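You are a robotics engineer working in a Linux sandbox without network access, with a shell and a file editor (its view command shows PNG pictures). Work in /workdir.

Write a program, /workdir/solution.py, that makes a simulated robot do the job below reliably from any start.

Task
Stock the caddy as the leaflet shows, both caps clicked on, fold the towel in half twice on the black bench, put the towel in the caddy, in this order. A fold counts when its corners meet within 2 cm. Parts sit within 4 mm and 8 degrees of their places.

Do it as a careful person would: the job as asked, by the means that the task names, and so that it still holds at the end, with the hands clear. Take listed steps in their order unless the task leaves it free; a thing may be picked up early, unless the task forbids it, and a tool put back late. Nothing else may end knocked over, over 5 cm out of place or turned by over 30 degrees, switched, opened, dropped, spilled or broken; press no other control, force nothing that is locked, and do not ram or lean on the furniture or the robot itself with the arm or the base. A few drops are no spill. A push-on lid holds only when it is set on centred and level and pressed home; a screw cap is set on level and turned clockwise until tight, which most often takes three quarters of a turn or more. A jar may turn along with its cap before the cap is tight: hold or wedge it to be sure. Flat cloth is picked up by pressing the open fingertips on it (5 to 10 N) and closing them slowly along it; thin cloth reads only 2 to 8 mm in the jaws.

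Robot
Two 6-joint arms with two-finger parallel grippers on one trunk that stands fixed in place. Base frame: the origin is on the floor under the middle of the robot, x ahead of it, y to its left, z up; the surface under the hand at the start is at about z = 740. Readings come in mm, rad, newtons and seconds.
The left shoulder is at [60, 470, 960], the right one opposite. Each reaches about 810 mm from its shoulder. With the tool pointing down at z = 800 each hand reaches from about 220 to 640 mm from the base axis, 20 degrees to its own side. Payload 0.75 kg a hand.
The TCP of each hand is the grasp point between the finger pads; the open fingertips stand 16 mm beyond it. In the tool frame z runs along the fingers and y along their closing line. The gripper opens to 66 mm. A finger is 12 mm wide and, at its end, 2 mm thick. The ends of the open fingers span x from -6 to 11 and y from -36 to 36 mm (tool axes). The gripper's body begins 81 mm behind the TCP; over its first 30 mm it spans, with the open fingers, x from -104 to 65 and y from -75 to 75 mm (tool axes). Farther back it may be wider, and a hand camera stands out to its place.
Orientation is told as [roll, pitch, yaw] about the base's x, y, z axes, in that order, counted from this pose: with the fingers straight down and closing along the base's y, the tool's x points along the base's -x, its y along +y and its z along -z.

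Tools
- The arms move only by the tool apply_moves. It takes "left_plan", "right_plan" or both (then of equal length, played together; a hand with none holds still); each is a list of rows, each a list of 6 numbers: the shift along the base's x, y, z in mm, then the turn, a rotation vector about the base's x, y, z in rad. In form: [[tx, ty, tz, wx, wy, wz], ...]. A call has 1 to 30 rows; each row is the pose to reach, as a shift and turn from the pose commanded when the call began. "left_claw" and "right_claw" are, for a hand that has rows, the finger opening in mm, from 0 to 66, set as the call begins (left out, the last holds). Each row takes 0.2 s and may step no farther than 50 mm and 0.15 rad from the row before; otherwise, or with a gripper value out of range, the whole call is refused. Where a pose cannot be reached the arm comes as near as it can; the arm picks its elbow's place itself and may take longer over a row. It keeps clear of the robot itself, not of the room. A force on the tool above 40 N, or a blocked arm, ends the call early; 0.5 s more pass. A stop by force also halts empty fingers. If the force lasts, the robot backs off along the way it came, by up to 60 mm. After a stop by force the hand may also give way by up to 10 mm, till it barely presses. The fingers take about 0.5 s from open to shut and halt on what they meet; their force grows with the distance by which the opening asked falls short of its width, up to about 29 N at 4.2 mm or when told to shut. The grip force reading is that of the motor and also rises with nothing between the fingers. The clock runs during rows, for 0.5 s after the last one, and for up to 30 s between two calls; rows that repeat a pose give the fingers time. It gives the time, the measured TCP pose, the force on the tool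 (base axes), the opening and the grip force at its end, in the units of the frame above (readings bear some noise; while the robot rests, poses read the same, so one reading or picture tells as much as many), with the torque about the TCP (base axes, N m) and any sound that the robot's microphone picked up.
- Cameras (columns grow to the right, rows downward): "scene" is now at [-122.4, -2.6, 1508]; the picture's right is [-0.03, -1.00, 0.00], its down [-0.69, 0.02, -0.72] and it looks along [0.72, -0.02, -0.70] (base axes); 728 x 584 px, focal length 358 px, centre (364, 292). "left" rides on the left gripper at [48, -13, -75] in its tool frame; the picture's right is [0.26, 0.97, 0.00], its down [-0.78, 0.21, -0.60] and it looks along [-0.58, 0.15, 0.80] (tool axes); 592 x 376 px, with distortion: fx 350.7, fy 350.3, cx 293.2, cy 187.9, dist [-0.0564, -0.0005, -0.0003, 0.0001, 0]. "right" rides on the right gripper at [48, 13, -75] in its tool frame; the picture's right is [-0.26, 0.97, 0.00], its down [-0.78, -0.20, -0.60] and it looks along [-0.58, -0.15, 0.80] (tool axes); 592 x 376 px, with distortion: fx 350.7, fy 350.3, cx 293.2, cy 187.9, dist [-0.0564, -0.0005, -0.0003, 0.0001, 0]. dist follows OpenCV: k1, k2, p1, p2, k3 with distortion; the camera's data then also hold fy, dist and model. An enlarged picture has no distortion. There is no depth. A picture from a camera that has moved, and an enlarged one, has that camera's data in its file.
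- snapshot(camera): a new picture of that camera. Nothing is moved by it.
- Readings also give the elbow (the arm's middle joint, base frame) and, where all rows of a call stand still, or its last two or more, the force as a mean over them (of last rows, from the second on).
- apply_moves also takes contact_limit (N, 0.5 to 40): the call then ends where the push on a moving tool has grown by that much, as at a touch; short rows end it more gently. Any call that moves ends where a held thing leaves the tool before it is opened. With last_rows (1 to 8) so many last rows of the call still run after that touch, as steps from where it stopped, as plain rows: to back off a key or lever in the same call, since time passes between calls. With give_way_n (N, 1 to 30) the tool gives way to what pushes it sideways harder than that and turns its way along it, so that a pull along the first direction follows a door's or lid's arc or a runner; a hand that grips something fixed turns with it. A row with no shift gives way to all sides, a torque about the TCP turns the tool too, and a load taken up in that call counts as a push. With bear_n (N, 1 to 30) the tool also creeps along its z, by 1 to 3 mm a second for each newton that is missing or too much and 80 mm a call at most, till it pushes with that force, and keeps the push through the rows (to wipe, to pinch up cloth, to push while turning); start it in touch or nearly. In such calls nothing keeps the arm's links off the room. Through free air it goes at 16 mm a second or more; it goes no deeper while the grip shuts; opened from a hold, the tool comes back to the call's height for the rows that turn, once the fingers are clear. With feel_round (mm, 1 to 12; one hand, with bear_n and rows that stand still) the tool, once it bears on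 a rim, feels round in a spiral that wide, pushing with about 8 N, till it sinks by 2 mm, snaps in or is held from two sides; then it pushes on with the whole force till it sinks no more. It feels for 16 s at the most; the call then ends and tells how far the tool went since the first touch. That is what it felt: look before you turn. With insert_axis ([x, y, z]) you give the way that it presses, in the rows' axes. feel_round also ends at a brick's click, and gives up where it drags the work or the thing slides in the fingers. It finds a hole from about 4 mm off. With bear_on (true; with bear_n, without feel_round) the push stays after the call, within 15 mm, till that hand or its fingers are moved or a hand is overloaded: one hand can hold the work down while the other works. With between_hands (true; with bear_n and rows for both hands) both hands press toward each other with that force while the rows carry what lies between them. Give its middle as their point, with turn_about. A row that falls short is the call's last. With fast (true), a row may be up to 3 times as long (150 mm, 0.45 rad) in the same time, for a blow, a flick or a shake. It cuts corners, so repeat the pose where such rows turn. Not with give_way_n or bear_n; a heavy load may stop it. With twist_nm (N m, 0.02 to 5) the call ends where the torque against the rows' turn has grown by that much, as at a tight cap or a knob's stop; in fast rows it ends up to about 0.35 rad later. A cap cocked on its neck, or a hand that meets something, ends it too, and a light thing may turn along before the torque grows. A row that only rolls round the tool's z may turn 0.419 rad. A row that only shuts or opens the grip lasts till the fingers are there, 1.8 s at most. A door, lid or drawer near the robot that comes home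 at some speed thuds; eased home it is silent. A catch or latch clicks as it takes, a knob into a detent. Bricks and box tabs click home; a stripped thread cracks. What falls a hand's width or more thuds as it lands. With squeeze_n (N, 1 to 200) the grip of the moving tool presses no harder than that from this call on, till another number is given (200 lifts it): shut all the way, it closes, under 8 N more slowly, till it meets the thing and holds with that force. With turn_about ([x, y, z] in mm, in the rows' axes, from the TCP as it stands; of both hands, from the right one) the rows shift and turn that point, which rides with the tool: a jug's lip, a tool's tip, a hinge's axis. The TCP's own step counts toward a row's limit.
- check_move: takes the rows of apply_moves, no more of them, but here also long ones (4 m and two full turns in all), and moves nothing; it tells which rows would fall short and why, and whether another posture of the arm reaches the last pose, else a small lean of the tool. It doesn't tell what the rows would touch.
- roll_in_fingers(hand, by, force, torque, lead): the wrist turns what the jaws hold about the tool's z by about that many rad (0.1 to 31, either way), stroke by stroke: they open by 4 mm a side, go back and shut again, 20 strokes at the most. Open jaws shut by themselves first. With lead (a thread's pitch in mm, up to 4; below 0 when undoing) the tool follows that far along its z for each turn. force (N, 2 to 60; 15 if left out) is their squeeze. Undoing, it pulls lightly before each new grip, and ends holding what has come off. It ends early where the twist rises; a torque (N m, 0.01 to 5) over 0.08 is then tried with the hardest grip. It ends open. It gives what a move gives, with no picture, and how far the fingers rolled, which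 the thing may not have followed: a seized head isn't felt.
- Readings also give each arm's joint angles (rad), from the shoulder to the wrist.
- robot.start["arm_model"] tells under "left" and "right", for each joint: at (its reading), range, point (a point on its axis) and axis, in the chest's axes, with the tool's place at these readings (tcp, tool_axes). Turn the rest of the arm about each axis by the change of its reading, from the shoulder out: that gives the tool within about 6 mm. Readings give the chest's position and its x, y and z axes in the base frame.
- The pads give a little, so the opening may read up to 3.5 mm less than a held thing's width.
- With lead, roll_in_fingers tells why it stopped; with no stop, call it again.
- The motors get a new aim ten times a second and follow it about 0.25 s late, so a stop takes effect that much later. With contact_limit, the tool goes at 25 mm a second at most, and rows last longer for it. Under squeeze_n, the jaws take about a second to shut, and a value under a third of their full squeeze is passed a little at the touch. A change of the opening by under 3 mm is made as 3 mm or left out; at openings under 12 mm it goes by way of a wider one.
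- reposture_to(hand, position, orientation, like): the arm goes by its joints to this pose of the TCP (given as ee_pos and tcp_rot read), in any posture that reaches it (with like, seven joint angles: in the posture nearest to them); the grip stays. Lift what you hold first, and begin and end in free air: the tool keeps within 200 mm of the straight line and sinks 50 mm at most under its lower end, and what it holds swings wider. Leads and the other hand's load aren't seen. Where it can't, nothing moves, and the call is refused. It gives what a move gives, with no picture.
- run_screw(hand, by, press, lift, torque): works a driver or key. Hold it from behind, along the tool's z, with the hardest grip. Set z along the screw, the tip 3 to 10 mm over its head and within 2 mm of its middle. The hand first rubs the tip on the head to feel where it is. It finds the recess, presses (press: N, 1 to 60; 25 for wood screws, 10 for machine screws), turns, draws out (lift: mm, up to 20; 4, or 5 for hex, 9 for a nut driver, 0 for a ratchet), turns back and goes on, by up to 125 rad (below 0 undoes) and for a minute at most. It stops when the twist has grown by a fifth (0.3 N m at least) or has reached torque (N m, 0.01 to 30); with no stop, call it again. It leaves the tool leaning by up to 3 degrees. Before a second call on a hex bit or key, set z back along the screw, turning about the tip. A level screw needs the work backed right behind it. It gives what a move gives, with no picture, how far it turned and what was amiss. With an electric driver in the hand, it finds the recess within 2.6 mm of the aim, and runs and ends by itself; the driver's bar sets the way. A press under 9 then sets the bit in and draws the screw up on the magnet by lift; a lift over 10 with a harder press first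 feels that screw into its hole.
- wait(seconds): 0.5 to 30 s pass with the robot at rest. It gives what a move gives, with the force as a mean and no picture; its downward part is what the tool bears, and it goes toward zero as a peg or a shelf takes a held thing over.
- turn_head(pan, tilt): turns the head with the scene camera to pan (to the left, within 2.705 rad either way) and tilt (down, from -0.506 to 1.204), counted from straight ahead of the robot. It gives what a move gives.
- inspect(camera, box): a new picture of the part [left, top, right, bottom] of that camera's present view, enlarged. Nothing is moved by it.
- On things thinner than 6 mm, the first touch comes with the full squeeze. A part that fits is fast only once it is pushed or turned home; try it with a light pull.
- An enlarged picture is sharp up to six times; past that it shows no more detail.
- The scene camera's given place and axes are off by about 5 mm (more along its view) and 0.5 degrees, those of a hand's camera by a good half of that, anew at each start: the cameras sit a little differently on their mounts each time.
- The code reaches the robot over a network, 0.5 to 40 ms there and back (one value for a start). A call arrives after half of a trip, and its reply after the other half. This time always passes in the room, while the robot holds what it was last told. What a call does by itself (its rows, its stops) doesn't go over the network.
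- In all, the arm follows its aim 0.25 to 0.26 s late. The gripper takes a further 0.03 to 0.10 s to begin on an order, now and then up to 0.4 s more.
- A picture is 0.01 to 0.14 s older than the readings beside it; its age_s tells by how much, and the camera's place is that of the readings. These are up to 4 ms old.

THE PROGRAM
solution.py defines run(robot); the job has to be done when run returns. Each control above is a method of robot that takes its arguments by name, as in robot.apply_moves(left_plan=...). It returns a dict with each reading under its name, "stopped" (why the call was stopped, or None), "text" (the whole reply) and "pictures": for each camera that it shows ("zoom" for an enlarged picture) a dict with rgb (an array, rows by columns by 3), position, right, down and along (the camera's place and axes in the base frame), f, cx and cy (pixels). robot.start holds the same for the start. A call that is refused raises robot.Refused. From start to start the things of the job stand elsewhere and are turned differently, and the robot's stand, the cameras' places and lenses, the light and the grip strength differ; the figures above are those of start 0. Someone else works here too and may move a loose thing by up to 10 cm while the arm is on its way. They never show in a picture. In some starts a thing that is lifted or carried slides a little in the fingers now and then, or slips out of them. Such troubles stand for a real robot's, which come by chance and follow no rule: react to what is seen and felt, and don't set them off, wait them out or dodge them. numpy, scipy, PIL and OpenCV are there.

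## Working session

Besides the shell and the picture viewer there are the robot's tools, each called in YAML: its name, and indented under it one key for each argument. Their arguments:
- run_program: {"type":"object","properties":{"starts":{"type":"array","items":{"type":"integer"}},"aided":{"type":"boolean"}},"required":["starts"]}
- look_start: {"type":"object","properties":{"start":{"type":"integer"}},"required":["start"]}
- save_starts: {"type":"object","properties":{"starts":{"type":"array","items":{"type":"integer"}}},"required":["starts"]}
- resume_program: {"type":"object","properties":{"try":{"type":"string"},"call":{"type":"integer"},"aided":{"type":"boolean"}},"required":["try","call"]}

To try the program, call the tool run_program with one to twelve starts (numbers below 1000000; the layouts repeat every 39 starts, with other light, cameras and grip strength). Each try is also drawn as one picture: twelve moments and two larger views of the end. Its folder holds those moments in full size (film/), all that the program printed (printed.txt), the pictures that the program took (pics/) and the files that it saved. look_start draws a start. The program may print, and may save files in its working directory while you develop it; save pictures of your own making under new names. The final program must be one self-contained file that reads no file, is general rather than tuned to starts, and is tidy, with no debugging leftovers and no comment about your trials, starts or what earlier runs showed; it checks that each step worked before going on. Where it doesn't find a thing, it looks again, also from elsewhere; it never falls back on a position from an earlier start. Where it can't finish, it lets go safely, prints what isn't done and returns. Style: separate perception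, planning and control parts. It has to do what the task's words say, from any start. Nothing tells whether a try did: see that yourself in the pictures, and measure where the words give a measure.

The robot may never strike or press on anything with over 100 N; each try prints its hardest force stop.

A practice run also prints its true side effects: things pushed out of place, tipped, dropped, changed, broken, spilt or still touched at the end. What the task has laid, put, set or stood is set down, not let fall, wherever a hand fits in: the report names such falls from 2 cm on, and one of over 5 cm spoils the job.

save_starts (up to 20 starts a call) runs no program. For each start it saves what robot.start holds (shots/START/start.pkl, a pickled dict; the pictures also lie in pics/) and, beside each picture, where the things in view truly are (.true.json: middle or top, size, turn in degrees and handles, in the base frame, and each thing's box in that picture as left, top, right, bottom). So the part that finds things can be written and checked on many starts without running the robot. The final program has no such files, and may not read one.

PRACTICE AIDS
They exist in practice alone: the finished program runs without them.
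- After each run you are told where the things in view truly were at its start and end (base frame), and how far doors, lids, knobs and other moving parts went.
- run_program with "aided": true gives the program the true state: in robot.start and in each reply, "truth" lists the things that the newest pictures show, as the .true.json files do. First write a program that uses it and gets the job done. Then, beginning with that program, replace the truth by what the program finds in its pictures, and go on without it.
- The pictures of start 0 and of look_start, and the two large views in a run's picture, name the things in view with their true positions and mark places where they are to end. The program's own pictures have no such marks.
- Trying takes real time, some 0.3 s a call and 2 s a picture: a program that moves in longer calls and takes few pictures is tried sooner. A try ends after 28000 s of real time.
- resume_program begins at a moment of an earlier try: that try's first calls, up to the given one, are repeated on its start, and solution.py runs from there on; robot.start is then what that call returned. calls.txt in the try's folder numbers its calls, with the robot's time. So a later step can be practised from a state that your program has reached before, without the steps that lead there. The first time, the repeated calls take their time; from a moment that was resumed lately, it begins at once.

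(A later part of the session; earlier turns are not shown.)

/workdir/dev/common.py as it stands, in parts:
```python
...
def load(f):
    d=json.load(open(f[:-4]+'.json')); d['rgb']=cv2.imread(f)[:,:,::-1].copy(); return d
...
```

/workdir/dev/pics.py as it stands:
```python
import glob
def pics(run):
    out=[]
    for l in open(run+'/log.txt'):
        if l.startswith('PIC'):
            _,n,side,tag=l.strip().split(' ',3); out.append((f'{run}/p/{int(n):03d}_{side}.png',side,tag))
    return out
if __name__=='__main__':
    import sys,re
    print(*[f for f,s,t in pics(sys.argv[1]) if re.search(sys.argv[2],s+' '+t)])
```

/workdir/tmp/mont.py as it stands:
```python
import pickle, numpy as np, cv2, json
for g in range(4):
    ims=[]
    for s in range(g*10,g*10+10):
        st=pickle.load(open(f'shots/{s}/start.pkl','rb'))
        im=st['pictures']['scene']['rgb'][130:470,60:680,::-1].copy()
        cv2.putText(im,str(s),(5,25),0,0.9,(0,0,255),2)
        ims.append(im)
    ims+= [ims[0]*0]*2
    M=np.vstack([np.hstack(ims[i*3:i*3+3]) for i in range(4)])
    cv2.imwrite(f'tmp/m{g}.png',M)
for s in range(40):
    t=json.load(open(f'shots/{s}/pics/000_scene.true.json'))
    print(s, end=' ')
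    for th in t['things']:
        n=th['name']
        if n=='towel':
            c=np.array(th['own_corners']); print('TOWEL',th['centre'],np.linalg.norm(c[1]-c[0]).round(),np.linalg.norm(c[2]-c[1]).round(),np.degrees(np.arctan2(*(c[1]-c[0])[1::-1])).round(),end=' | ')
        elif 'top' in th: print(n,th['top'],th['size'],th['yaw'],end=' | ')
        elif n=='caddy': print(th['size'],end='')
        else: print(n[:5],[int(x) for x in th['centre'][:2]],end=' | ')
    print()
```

```bash
cd /workdir; cat dev/common.py dev/mont.py dev/res.sh; cat src/x_pk.py; python3 -c "
import json;print(json.dumps(json.load(open('shots/5/pics/000_scene.true.json'))['things']))"
```

```text
import sys,json,glob,re,pickle,time
sys.path.insert(0,'/workdir/dev')
from mont import mont
from pics import pics
import numpy as np,cv2
np.set_printoptions(precision=2,suppress=True,linewidth=200)
def src(*names):
    g={}
    for n in names: exec(compile(open(f'/workdir/src/{n}.py').read(),n,'exec'),g)
    g.setdefault('dev_log',lambda *a:None)
    return g
def load(f):
    d=json.load(open(f[:-4]+'.json')); d['rgb']=cv2.imread(f)[:,:,::-1].copy(); return d
def dots(v,P,im=None,col=(0,255,255),sc=2,px=False):
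    if im is None: im=cv2.resize(np.clip(v.rgb[:,:,::-1]*1.3,0,255).astype(np.uint8),None,fx=sc,fy=sc,interpolation=cv2.INTER_CUBIC)
    for u in (P if px else v.project(P)):
        if abs(u).max()<3000: cv2.circle(im,(int((u[0]*sc-.5)*16),int((u[1]*sc-.5)*16)),24,col,-1,cv2.LINE_AA,4)
    return im
def toolpose(g,d,s=None):
    s=s or d['camera']; rd=d['readings']; return g['Pose'](rd[s+'_ee_pos'],g['Rotation'].from_euler('xyz',rd[s+'_tcp_rot']).as_matrix()@g['TOOL_DOWN']),rd[s+'_opening']
_cal={}
def hview(g,f):
    run=f.split('/p/')[0]; d=load(f); s=d['camera']; st=int(run.split('start')[1].split('_')[0])
    if (run,s) not in _cal:
        try: S=pickle.load(open(f'/workdir/shots/{st}/start.pkl','rb')); bal=g['grey_balance'](S['pictures'][s])
        except Exception: bal=g['grey_balance'](d)
        m=None
        if s!='scene':
            for f2,side,tag in pics(run):
                if side==s and m is None: d2=load(f2); m=g['find_mount'](g['View'](d2),*toolpose(g,d2))
        _cal[run,s]=bal,m
    bal,m=_cal[run,s]; v=g['View'](d,bal)
    if s!='scene':
        T,op=toolpose(g,d); fix=T@m.inverse()@T.inverse(); v.eye,v.axes=fix(v.eye),fix.axes@v.axes; g['hide_fingers'](v,T,op); v.tool=T
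    v.d=d; v.file=f
    return v
import sys,cv2,numpy as np,glob
def mont(files,out,cols=3,w=600,label=True):
    ims=[]
    for f in files:
        im=cv2.imread(f) if isinstance(f,str) else f
        im=cv2.resize(im,(w,int(im.shape[0]*w/im.shape[1])),interpolation=cv2.INTER_AREA)
        if label and isinstance(f,str): cv2.putText(im,f.replace('runs/','').replace('pics/','')[-32:-4],(4,16),0,0.5,(0,255,255),1)
        ims.append(im)
    H=max(i.shape[0] for i in ims); ims=[np.pad(i,((0,H-i.shape[0]),(0,0),(0,0))) for i in ims]
    while len(ims)%cols: ims.append(ims[0]*0)
    cv2.imwrite(out,np.vstack([np.hstack(ims[i:i+cols]) for i in range(0,len(ims),cols)]))
if __name__=='__main__': mont(sys.argv[3:],'/workdir/tmp/m.png',int(sys.argv[1]),int(sys.argv[2]))
#!/bin/bash
# usage: res.sh runprefix [pattern]
cd /workdir/runs; for d in ${1}_*; do echo "$(grep -h VARIANT $d/log.txt | awk '{printf "%02d",$2}') $d $(grep -hE "^(${2:-RES})" $d/log.txt | sed 's/RES//; s/\.0\b//g; s/, /,/g' | tr '\n' '|')"; done | sort
dg=np.radians; X=vec(1,0,0); Y=vec(0,1,0)
def clear2(rig):
    L=rig.left; k=0
    rig.call('snapshot',camera='scene')
    for t in sorted([t for t in TRUTH if 'size' in t and 'centre' in t and t['name'] not in('caddy','leaflet')],key=lambda t:-t['size'][2]):
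        c=np.array(t['centre'])
        if 315<c[0]<560 and c[1]<385:
            r=tool_axes(0); g=at_height(c,740+max(20,t['size'][2]-15)); h=vec(400+70*k,490,g[2]+1); k+=1
            rig.follow({L:[(g+90*UP,r),(g,r)]},left_claw=66,speed=240); rig.claw([L],0,2)
            rig.follow({L:[(g+75*UP,r),(h+75*UP,r),(h,r)]},speed=240); rig.claw([L],66,1); rig.move(L,h+80*UP,speed=240)
def fold1(rig,y0,off,t0,t1,top=12,extra=25,xc=370):
    A=list(rig.arms.values()); L,R=rig.left,rig.right; sg={L:1,R:-1}
    rig.follow({a:[(vec(380,SIDES[a.side]*300,930),tool_axes(0))] for a in A},speed=240)
    C=corners(rig); mid={L:(C[0]+C[3])/2,R:(C[1]+C[2])/2}; n=unit(mid[L]-mid[R]); yaw=heading(n)-np.pi/2
    S={a:(mid[a]-sg[a]*n*16+off*X,tool_axes(yaw-sg[a]*np.pi/2)) for a in A}
    if not pinch(rig,S,54,9): return
    tips(rig,{a:[(at_height(S[a][0],900),S[a][1])] for a in A},speed=80)
    w=norm(S[L][0]-S[R][0])/2
    lay(rig,{a:(vec(xc,y0+sg[a]*w,0),turn([0,-dg(t0),0])@tool_axes(-sg[a]*np.pi/2)) for a in A},135,-X,dg(t1),740,top,extra)
    away(rig,A,-X); C=corners(rig); dev_zoom(rig,[[300,y0+240,740],[300,y0-240,740],[540,y0+240,760],[540,y0-240,760]])
    dev_log('RES F1',(C[3]-C[0])[:2],(C[2]-C[1])[:2],'at',C[0],C[1]); return C
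def need_lean(arm,p,yaw,roll=0,most=0.955):
    for l in np.arange(0,1,0.02):
        r=tool_axes(yaw,l,roll)
        if arm.chain.stretch(p-TIP(r),r)<most: break
    return l
def fold2(rig,C,op=60,reach=46,inset=55,rho=6,rise=90,end=12,back=20):
    L=rig.left; n=unit(C[0]+C[3]-C[1]-C[2]); d=np.cross(UP,n); y=heading(n)-np.pi/2
    e=(C[0]+C[3])/2+d*inset; t=(C[1]+C[2])/2+d*inset
    r=turn(np.cross(UP,n)*dg(rho))@tool_axes(y)
    if not pinch(rig,{L:(e+n*(op/2-reach),r)},op,12,top=750): return
    p=L.pose()[0]+TIP(r); E=at_height(t+n*(reach+back),758+end); P=[]; lean=need_lean(L,E,y)
    for s in np.linspace(.05,1,20):
        q=p+(E-p)*s; q[2]=np.interp(s,[0,.2,.5,.88,1],[p[2],750+rise,750+rise,758+end+4,758+end]); P.append((q,tool_axes(y,lean*s)))
    tips(rig,{L:P},speed=90)
    rig.claw([L],30,2)
    p,r=L.pose(); rig.follow({L:[(p-n*30,r),(p-n*30+60*UP,r)]},speed=60)
    away(rig,[L],X*0); H=corners(rig); m=H.mean(0); dev_zoom(rig,[m+[-190,240,-20],m+[-190,-40,-20],m+[40,240,20],m+[40,-40,20]])
    dev_log('RES F2',round(lean,2),spread(H),(H-H[1])[[0,2,3],:2],'at',H[1]); return H,n
def straddle(rig,H,n,op,depth,force,slow,lean=0):
    R=rig.right; u=unit(n+np.cross(UP,n)); K=H.mean(0); r=tool_axes(heading(u),dg(lean))
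    rig.follow({R:[(at_height(K,900),r)]},speed=240)
    G=at_height(K+u*depth,746)-TIP(r)
    rig.follow({R:[(G+50*UP,r),(G+28*UP,r)]},right_claw=op); rig.settle({R:(G+28*UP,r)})
    rig.follow({R:[(G-4*UP,r)]},speed=60); rig.stay([R],4,bear_n=force,insert_axis=[0,0,-1]); T=R.pose()[0]; rig.call('snapshot',camera='right')
    rig.claw([R],0,8,bear_n=force,squeeze_n=slow,insert_axis=[0,0,-1]); rig.claw([R],0,1,squeeze_n=200); rig.call('snapshot',camera='right')
    P=R.pose()[0]; rig.follow({R:[(P+[0,0,40],r)]},speed=60); rig.anchor(R)
    Q=corners(rig)-R.pose()[0]-TIP(r); dev_log('RES str',(T-G).round(),'op',R.opening,(Q@np.array([u,np.cross(UP,u),UP]).T).round()); rig.call('snapshot',camera='right')
    return u,r
[{"name": "round brush", "centre": [433.0, 255.0, 768.0], "size": [44.0, 44.0, 56.0], "yaw": -144.0, "tilt": 0, "foot_top_z": [740.0, 796.0], "box": [265, 287, 281, 306]}, {"name": "red tape roll", "centre": [422.0, 408.0, 749.0], "size": [52.0, 52.0, 19.0], "yaw": 166.0, "tilt": 0, "foot_top_z": [740.0, 759.0], "box": [215, 295, 235, 312]}, {"name": "blue tape roll", "centre": [577.0, 226.0, 749.0], "size": [52.0, 52.0, 19.0], "yaw": 89.0, "tilt": 0, "foot_top_z": [740.0, 759.0], "box": [279, 259, 289, 273]}, {"name": "waste bag roll", "centre": [779.0, 289.0, 770.0], "size": [31.0, 31.0, 60.0], "yaw": 166.0, "tilt": 0, "foot_top_z": [740.0, 800.0], "box": [270, 216, 282, 233]}, {"name": "peg cap", "centre": [588.0, 330.0, 748.0], "size": [38.0, 38.0, 16.0], "yaw": 70.0, "tilt": 0, "foot_top_z": [740.0, 756.0], "box": [252, 260, 264, 270]}, {"name": "peg cap", "centre": [361.0, 313.0, 748.0], "size": [38.0, 38.0, 16.0], "yaw": -148.0, "tilt": 0, "foot_top_z": [740.0, 756.0], "box": [245, 313, 259, 325]}, {"name": "towel", "centre": [470.0, 30.0, 743.0], "corners":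 [[608.0, 226.0, 762.0], [318.0, 240.0, 743.0], [318.0, -162.0, 743.0], [614.0, -172.0, 743.0]], "top_z": 771.0, "own_corners": [[318.0, 240.0, 743.0], [318.0, -162.0, 743.0], [614.0, -172.0, 743.0], [608.0, 226.0, 762.0]], "lies_open": 1.0, "box": [274, 255, 406, 331]}, {"name": "black bench", "top": [614.0, -30.0, 740.0], "size": [638.0, 1210.0], "yaw": 0.0}, {"name": "caddy", "top": [460.0, -375.0, 744.0], "size": [200.0, 234.0], "yaw": -90.0}]
```

View /workdir/start0/pics/000_scene.png

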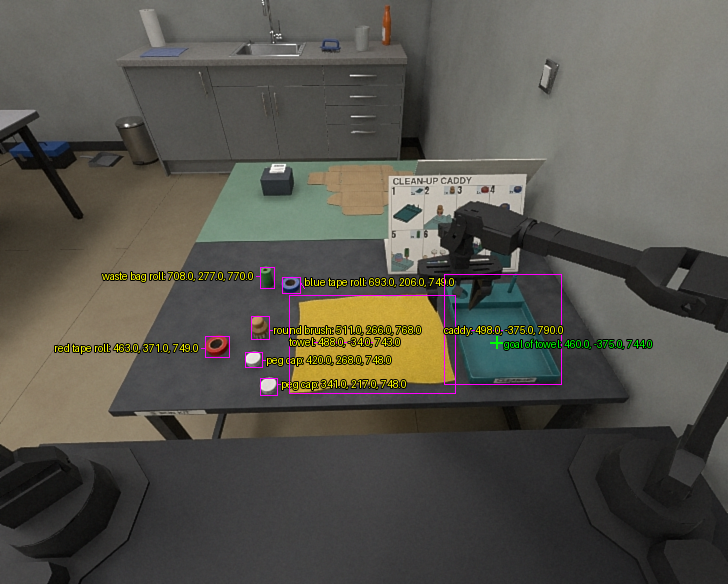

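```bash
cd /workdir && ls runs/005_start0/* | head -30; ls runs/024_start10/p | head -8; ls runs | tail -20; cat tmp/prt.py; cat dev/pics.py
```

```text
004_scene.json
004_scene.png
005_zoom.json
005_zoom.png
006_zoom.json
006_zoom.png
008_left.json
008_left.png
022_start257
022_start296
022_start335
023_start140
023_start218
023_start23
023_start296
023_start335
023_start413
023_start452
023_start491
024_start0
024_start10
024_start13
024_start2
024_start23
024_start32
024_start4
024_start6
025_start23
import sys; sys.path.insert(0,'dev')
from common import *
G=src('a_geom','b_view','c_fit','d_hand'); globals().update(G)
from scipy.optimize import least_squares
mk={'round brush':(lambda x:Solid([rounded(x[0],x[1],56,x[2],x[3]),rounded(22,x[4],x[5],x[6],x[7])]),[15.3,38,5,5,16,30,2,5]),
 'red tape roll':(lambda x:Solid([rounded(26.5,0,x[0],0,0)],x[1]),[19.4,17.8]),
 'waste bag roll':(lambda x:Solid([rounded(x[0],0,60,0,0)],x[1]),[15.75,8]),
 'peg cap':(lambda x:Solid([rounded(19,0,x[0],0,x[1])]),[16,3])}
like={'round brush':lambda v:v.tint(20,40,.3),'red tape roll':lambda v:v.tint(-20,22,.4),'waste bag roll':lambda v:v.tint(75,155,.35),'peg cap':lambda v:2.2*np.log(v.rgb.min(2)+5)}
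name=list(mk)[int(sys.argv[1])]; make,x=mk[name]; x=np.array(x,float); V=[]
for run in sorted(glob.glob('runs/024_*')):
    for f,side,tag in pics(run):
        if tag.startswith(name) and tag.endswith(('near','open')):
            v=hview(G,f); T=[t for t in v.d['truth'] if t['name']==name and t['tilt']<3]
            if not T: continue
            t=min(T,key=lambda t:norm(np.array(t['centre'])-v.tool.origin)); v.true=at_height(t['centre'],t['centre'][2]-t['size'][2]/2); v.tag=tag
            if norm((v.true-v.tool.origin)[:2])<25: V.append(v)
    for f in sorted(glob.glob(run+'/p/*zoom.png'))[2:-1]:
        v=hview(G,f); T=[t for t in v.d['truth'] if t['name']==name and t['tilt']<3 and abs(t['centre'][1])<100]
        if T and v.shows(v.project(np.array(T[0]['centre'])),100): t=T[0]; v.true=at_height(t['centre'],t['centre'][2]-t['size'][2]/2); v.tag='zoom'; V.append(v)
def fit(v,S,p,W): 
    sl=[.03,.03,1e-3,8,8,8] if v.tag!='zoom' else [.01,.01,1e-3,8,8,1]
    return fit_pose(v,S.edges,p,S.middle,W,sl,v.like)
S=make(x)
for v in V:
    v.like=like[name](v); p=Pose(v.true); t0=time.time(); p,v.sc=search_pose(v,S.edges(v.eye-p.origin),p,(16,16,6*(v.tag!='zoom')),2,v.like); v.g=p; v.p,v.a,v.n=fit(v,S,p,(12,8,5,3,3)); dt=time.time()-t0
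for it,W in enumerate((5,4,3,3,3)):
    n=len(x); Hs=np.zeros((n,n)); gs=np.zeros(n); allr=[]
    for v in V:
        eye=v.p.inverse()(v.eye); E=S.edges(eye); u,N=edge_pixels(v,E,v.p); f,ok=find_edges(v,u,N,W,v.like); ok&=in_plain_sight(v,u); f,N=f[ok],N[ok]
        if ok.sum()<25: continue
        def res(S2,y):
            p=v.p.turned(turn(y[:3]),v.p(S.middle)).shifted(y[3:]); E2=S2.edges(eye) if S2 is not S else E; u2,N2=edge_pixels(v,E2,p)
            j=np.linalg.norm(u2[None]-u[ok][:,None],axis=2).argmin(1); return ((u2[j]-f)*(N2[j]+N)/2).sum(1)
        r0=res(S,np.zeros(6)); J=[(res(make(x+.3*e),np.zeros(6))-r0)/.3 for e in np.eye(n)]+[(res(S,e*1e-4)-r0)/1e-4 for e in np.eye(6)]
        J=np.clip(np.array(J).T,-1e3,1e3); J[:,:n]=np.clip(J[:,:n],-6,6); w=1/(.8**2+r0**2); Hh=J.T@(J*w[:,None]); gg=J.T@(w*r0); Hh[n:,n:]+=np.diag(1/np.square([.03,.03,1e-3,8,8,8] if v.tag!='zoom' else [.01,.01,1e-3,8,8,1]))
        K=Hh[:n,n:]@np.linalg.inv(Hh[n:,n:]); Hs+=Hh[:n,:n]-K@Hh[n:,:n]; gs+=gg[:n]-K@gg[n:]; allr.append(r0)
    x=x-np.clip(np.linalg.solve(Hs+3*np.eye(n),gs),-1.5,1.5); S=make(x); print(x,np.median(abs(np.concatenate(allr))))
    for v in V: v.p,v.a,v.n=fit(v,S,Pose(v.p.origin),(6,4,3,3))
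for k in ('left','right','scene'):
    A=np.array([np.r_[v.p.origin-v.true,np.degrees(v.p.tilt),v.sc,v.a/max(v.n,1),v.n] for v in V if v.d['camera']==k]); print(k,len(A),'mean',A.mean(0),'sd',A.std(0),'min',A.min(0))
print('time',dt)
V.sort(key=lambda v:v.a/max(v.n,1)); mont([dots(v,v.p(S.edges(v.p.inverse()(v.eye))[:,:3]),sc=1) for v in V[:4]+V[-2:]],f'tmp/m{sys.argv[1]}.png',6,330)
ims=[]
for v in V[:4]:
    ims.append(cv2.cvtColor((np.clip(v.like,0,1)*255).astype(np.uint8),cv2.COLOR_GRAY2BGR)); ims[-1]=dots(v,v.g(S.edges(v.g.inverse()(v.eye))[:,:3]),ims[-1],(0,0,255),1); print(v.file,v.g.origin-v.true,v.sc,v.p.origin-v.true)
mont(ims,'tmp/m.png',4,490)
import glob
def pics(run):
    out=[]
    for l in open(run+'/log.txt'):
        if l.startswith('PIC'):
            _,n,side,tag=l.strip().split(' ',3); out.append((f'{run}/p/{int(n):03d}_{side}.png',side,tag))
    return out
if __name__=='__main__':
    import sys,re
    print(*[f for f,s,t in pics(sys.argv[1]) if re.search(sys.argv[2],s+' '+t)])ls: cannot access 'runs/005_start0/*': No such file or directory
```

```bash
cd /workdir && python3 - <<'E'
import json,numpy as np
for s in range(39):
    T=json.load(open(f'shots/{s}/pics/000_scene.true.json'))['things']
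    tw=[t for t in T if t['name']=='towel'][0]; C=np.array(tw['own_corners'])
    cad=[t for t in T if t['name']=='caddy' and 'top' in t]
    ps=[(t['name'][:4].strip(),int(t['centre'][0]),int(t['centre'][1])) for t in T if 'centre' in t and t['name'] not in('caddy','leaflet','towel')]
    print(s,'T',C[0,:2].astype(int),C[2,:2].astype(int),'C',cad[0]['top'][:2] if cad else None,' '.join(f'{n}:{x},{y}' for n,x,y in ps))
E
```

```text
0 T [324 166] [ 643 -228] C [460.0, -375.0] roun:511,266 red:463,371 blue:693,206 wast:708,277 peg:420,268 peg:341,217
1 T [274 190] [ 557 -231] C [360.0, -375.0] roun:244,275 red:540,407 blue:335,242 wast:310,405 peg:614,235 peg:620,350
2 T [287 138] [ 585 -274] C [410.0, -425.0] roun:382,295 red:591,273 blue:672,181 wast:428,358 peg:426,180 peg:278,208
3 T [236 195] [ 496 -241] C [360.0, -375.0] roun:304,242 red:310,378 blue:644,268 wast:240,462 peg:223,308 peg:552,327
4 T [369 176] [ 657 -242] C [460.0, -375.0] roun:471,322 red:421,470 blue:600,222 wast:391,329 peg:412,219 peg:508,414
5 T [318 240] [ 614 -172] C [460.0, -375.0] roun:433,255 red:422,408 blue:577,226 wast:779,289 peg:588,330 peg:361,313
6 T [395 214] [ 691 -198] C [510.0, -375.0] roun:699,375 red:469,461 blue:371,435 wast:388,283 peg:521,365 peg:519,273
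7 T [384 186] [ 656 -243] C [460.0, -375.0] roun:363,401 red:701,186 blue:361,303 wast:656,446 peg:533,293 peg:378,218
8 T [352 148] [ 599 -289] C [410.0, -425.0] roun:308,346 red:541,210 blue:349,269 wast:520,353 peg:341,163 peg:448,408
9 T [294 196] [ 602 -208] C [360.0, -375.0] roun:609,299 red:354,438 blue:387,243 wast:280,439 peg:248,339 peg:434,389
10 T [274 122] [ 562 -296] C [410.0, -425.0] roun:334,305 red:563,255 blue:454,272 wast:415,454 peg:431,372 peg:471,193
11 T [339 171] [ 654 -227] C [460.0, -375.0] roun:400,376 red:377,259 blue:570,386 wast:460,214 peg:480,300 peg:492,386
12 T [376 168] [ 695 -226] C [460.0, -375.0] roun:458,405 red:364,427 blue:367,337 wast:699,206 peg:619,348 peg:559,253
13 T [377 194] [ 641 -240] C [460.0, -375.0] roun:354,318 red:528,365 blue:441,251 wast:555,252 peg:453,355 peg:334,238
14 T [248 205] [ 548 -205] C [410.0, -375.0] roun:488,400 red:432,273 blue:345,325 wast:616,442 peg:678,197 peg:422,397
15 T [307 166] [ 618 -236] C [460.0, -375.0] roun:697,350 red:594,323 blue:426,238 wast:565,233 peg:333,224 peg:680,186
16 T [300 161] [ 608 -243] C [410.0, -375.0] roun:694,175 red:450,475 blue:530,311 wast:553,225 peg:576,393 peg:345,274
17 T [348 174] [ 642 -241] C [460.0, -375.0] roun:530,409 red:734,240 blue:470,252 wast:643,308 peg:344,235 peg:554,213
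18 T [237 188] [ 535 -224] C [360.0, -375.0] roun:349,470 red:593,269 blue:245,227 wast:318,216 peg:566,190 peg:321,313
19 T [339 183] [ 606 -249] C [410.0, -375.0] roun:304,379 red:377,408 blue:523,238 wast:711,417 peg:576,339 peg:504,373
20 T [359 206] [ 642 -215] C [460.0, -375.0] roun:444,320 red:432,480 blue:709,334 wast:377,349 peg:552,262 peg:415,239
21 T [286 181] [ 570 -240] C [410.0, -375.0] roun:326,361 red:272,240 blue:500,319 wast:521,221 peg:697,287 peg:636,211
22 T [278 114] [ 569 -302] C [410.0, -425.0] roun:423,231 red:308,250 blue:674,166 wast:429,372 peg:504,214 peg:359,356
23 T [295 180] [ 563 -251] C [410.0, -375.0] roun:291,258 red:744,230 blue:450,245 wast:440,438 peg:629,247 peg:562,209
24 T [361 182] [ 657 -230] C [460.0, -375.0] roun:567,232 red:506,330 blue:345,360 wast:491,457 peg:345,238 peg:652,282
25 T [289 168] [ 610 -226] C [410.0, -375.0] roun:351,306 red:502,402 blue:710,199 wast:342,386 peg:579,289 peg:304,463
26 T [274 115] [ 573 -295] C [410.0, -425.0] roun:318,218 red:491,274 blue:490,405 wast:422,269 peg:316,344 peg:550,197
27 T [329 191] [ 605 -236] C [460.0, -375.0] roun:417,453 red:681,152 blue:342,334 wast:481,223 peg:618,357 peg:593,235
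28 T [321 172] [ 607 -247] C [460.0, -375.0] roun:439,344 red:672,236 blue:485,221 wast:741,383 peg:572,304 peg:514,405
29 T [379 180] [ 670 -236] C [510.0, -375.0] roun:705,365 red:392,317 blue:491,342 wast:706,205 peg:445,459 peg:409,246
30 T [253 180] [ 552 -230] C [410.0, -375.0] roun:310,410 red:675,265 blue:539,311 wast:588,238 peg:346,257 peg:390,355
31 T [314 163] [ 637 -229] C [460.0, -375.0] roun:652,402 red:551,393 blue:382,229 wast:349,314 peg:482,258 peg:561,256
32 T [240 113] [ 539 -297] C [360.0, -425.0] roun:355,300 red:240,232 blue:441,380 wast:404,223 peg:359,405 peg:583,207
33 T [260 170] [ 546 -249] C [410.0, -375.0] roun:547,324 red:457,328 blue:458,230 wast:285,375 peg:377,254 peg:537,445
34 T [326 199] [ 604 -226] C [460.0, -375.0] roun:500,294 red:638,403 blue:360,279 wast:434,408 peg:473,209 peg:618,276
35 T [370 218] [ 680 -184] C [460.0, -375.0] roun:440,243 red:451,503 blue:672,306 wast:494,333 peg:352,290 peg:697,161
36 T [216 169] [ 526 -233] C [360.0, -375.0] roun:288,407 red:334,327 blue:329,232 wast:440,351 peg:672,186 peg:258,285
37 T [365 166] [ 660 -247] C [460.0, -375.0] roun:358,423 red:572,416 blue:478,237 wast:501,487 peg:356,302 peg:563,286
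38 T [248 118] [ 582 -264] C [410.0, -425.0] roun:323,252 red:356,358 blue:456,348 wast:408,265 peg:475,168 peg:553,228
```

```bash
cd /workdir && python3 dev/mont.py 4 500 $(for s in 0 2 10 13; do ls runs/024_start$s/p/*zoom.png | head -2; done); ls runs | head -20; python3 -c "
import json;d=json.load(open('runs/024_start10/p/005_zoom.json'));print({k:v for k,v in d.items() if k not in ('truth','readings')})"; file runs/024_start10/p/005_zoom.png
```

```text
002_start1
004_start0
005_start1
005_start3
005_start35
005_start5
005_start6
005_start8
006_start0
006_start1
007_start14
008_start0
009_start0
009_start1
009_start2
010_start131
010_start14
010_start170
010_start209
010_start53
{'position': [-123.1, 0.6, 1506.7], 'right': [0.0068, -1.0, 0.0], 'down': [-0.7058, -0.0048, -0.7084], 'along': [0.7083, 0.0048, -0.7058], 'f': 1161.3, 'cx': 800.2, 'cy': 154.8, 'age_s': 0.026, 'camera': 'scene'}bash: file: command not found
```

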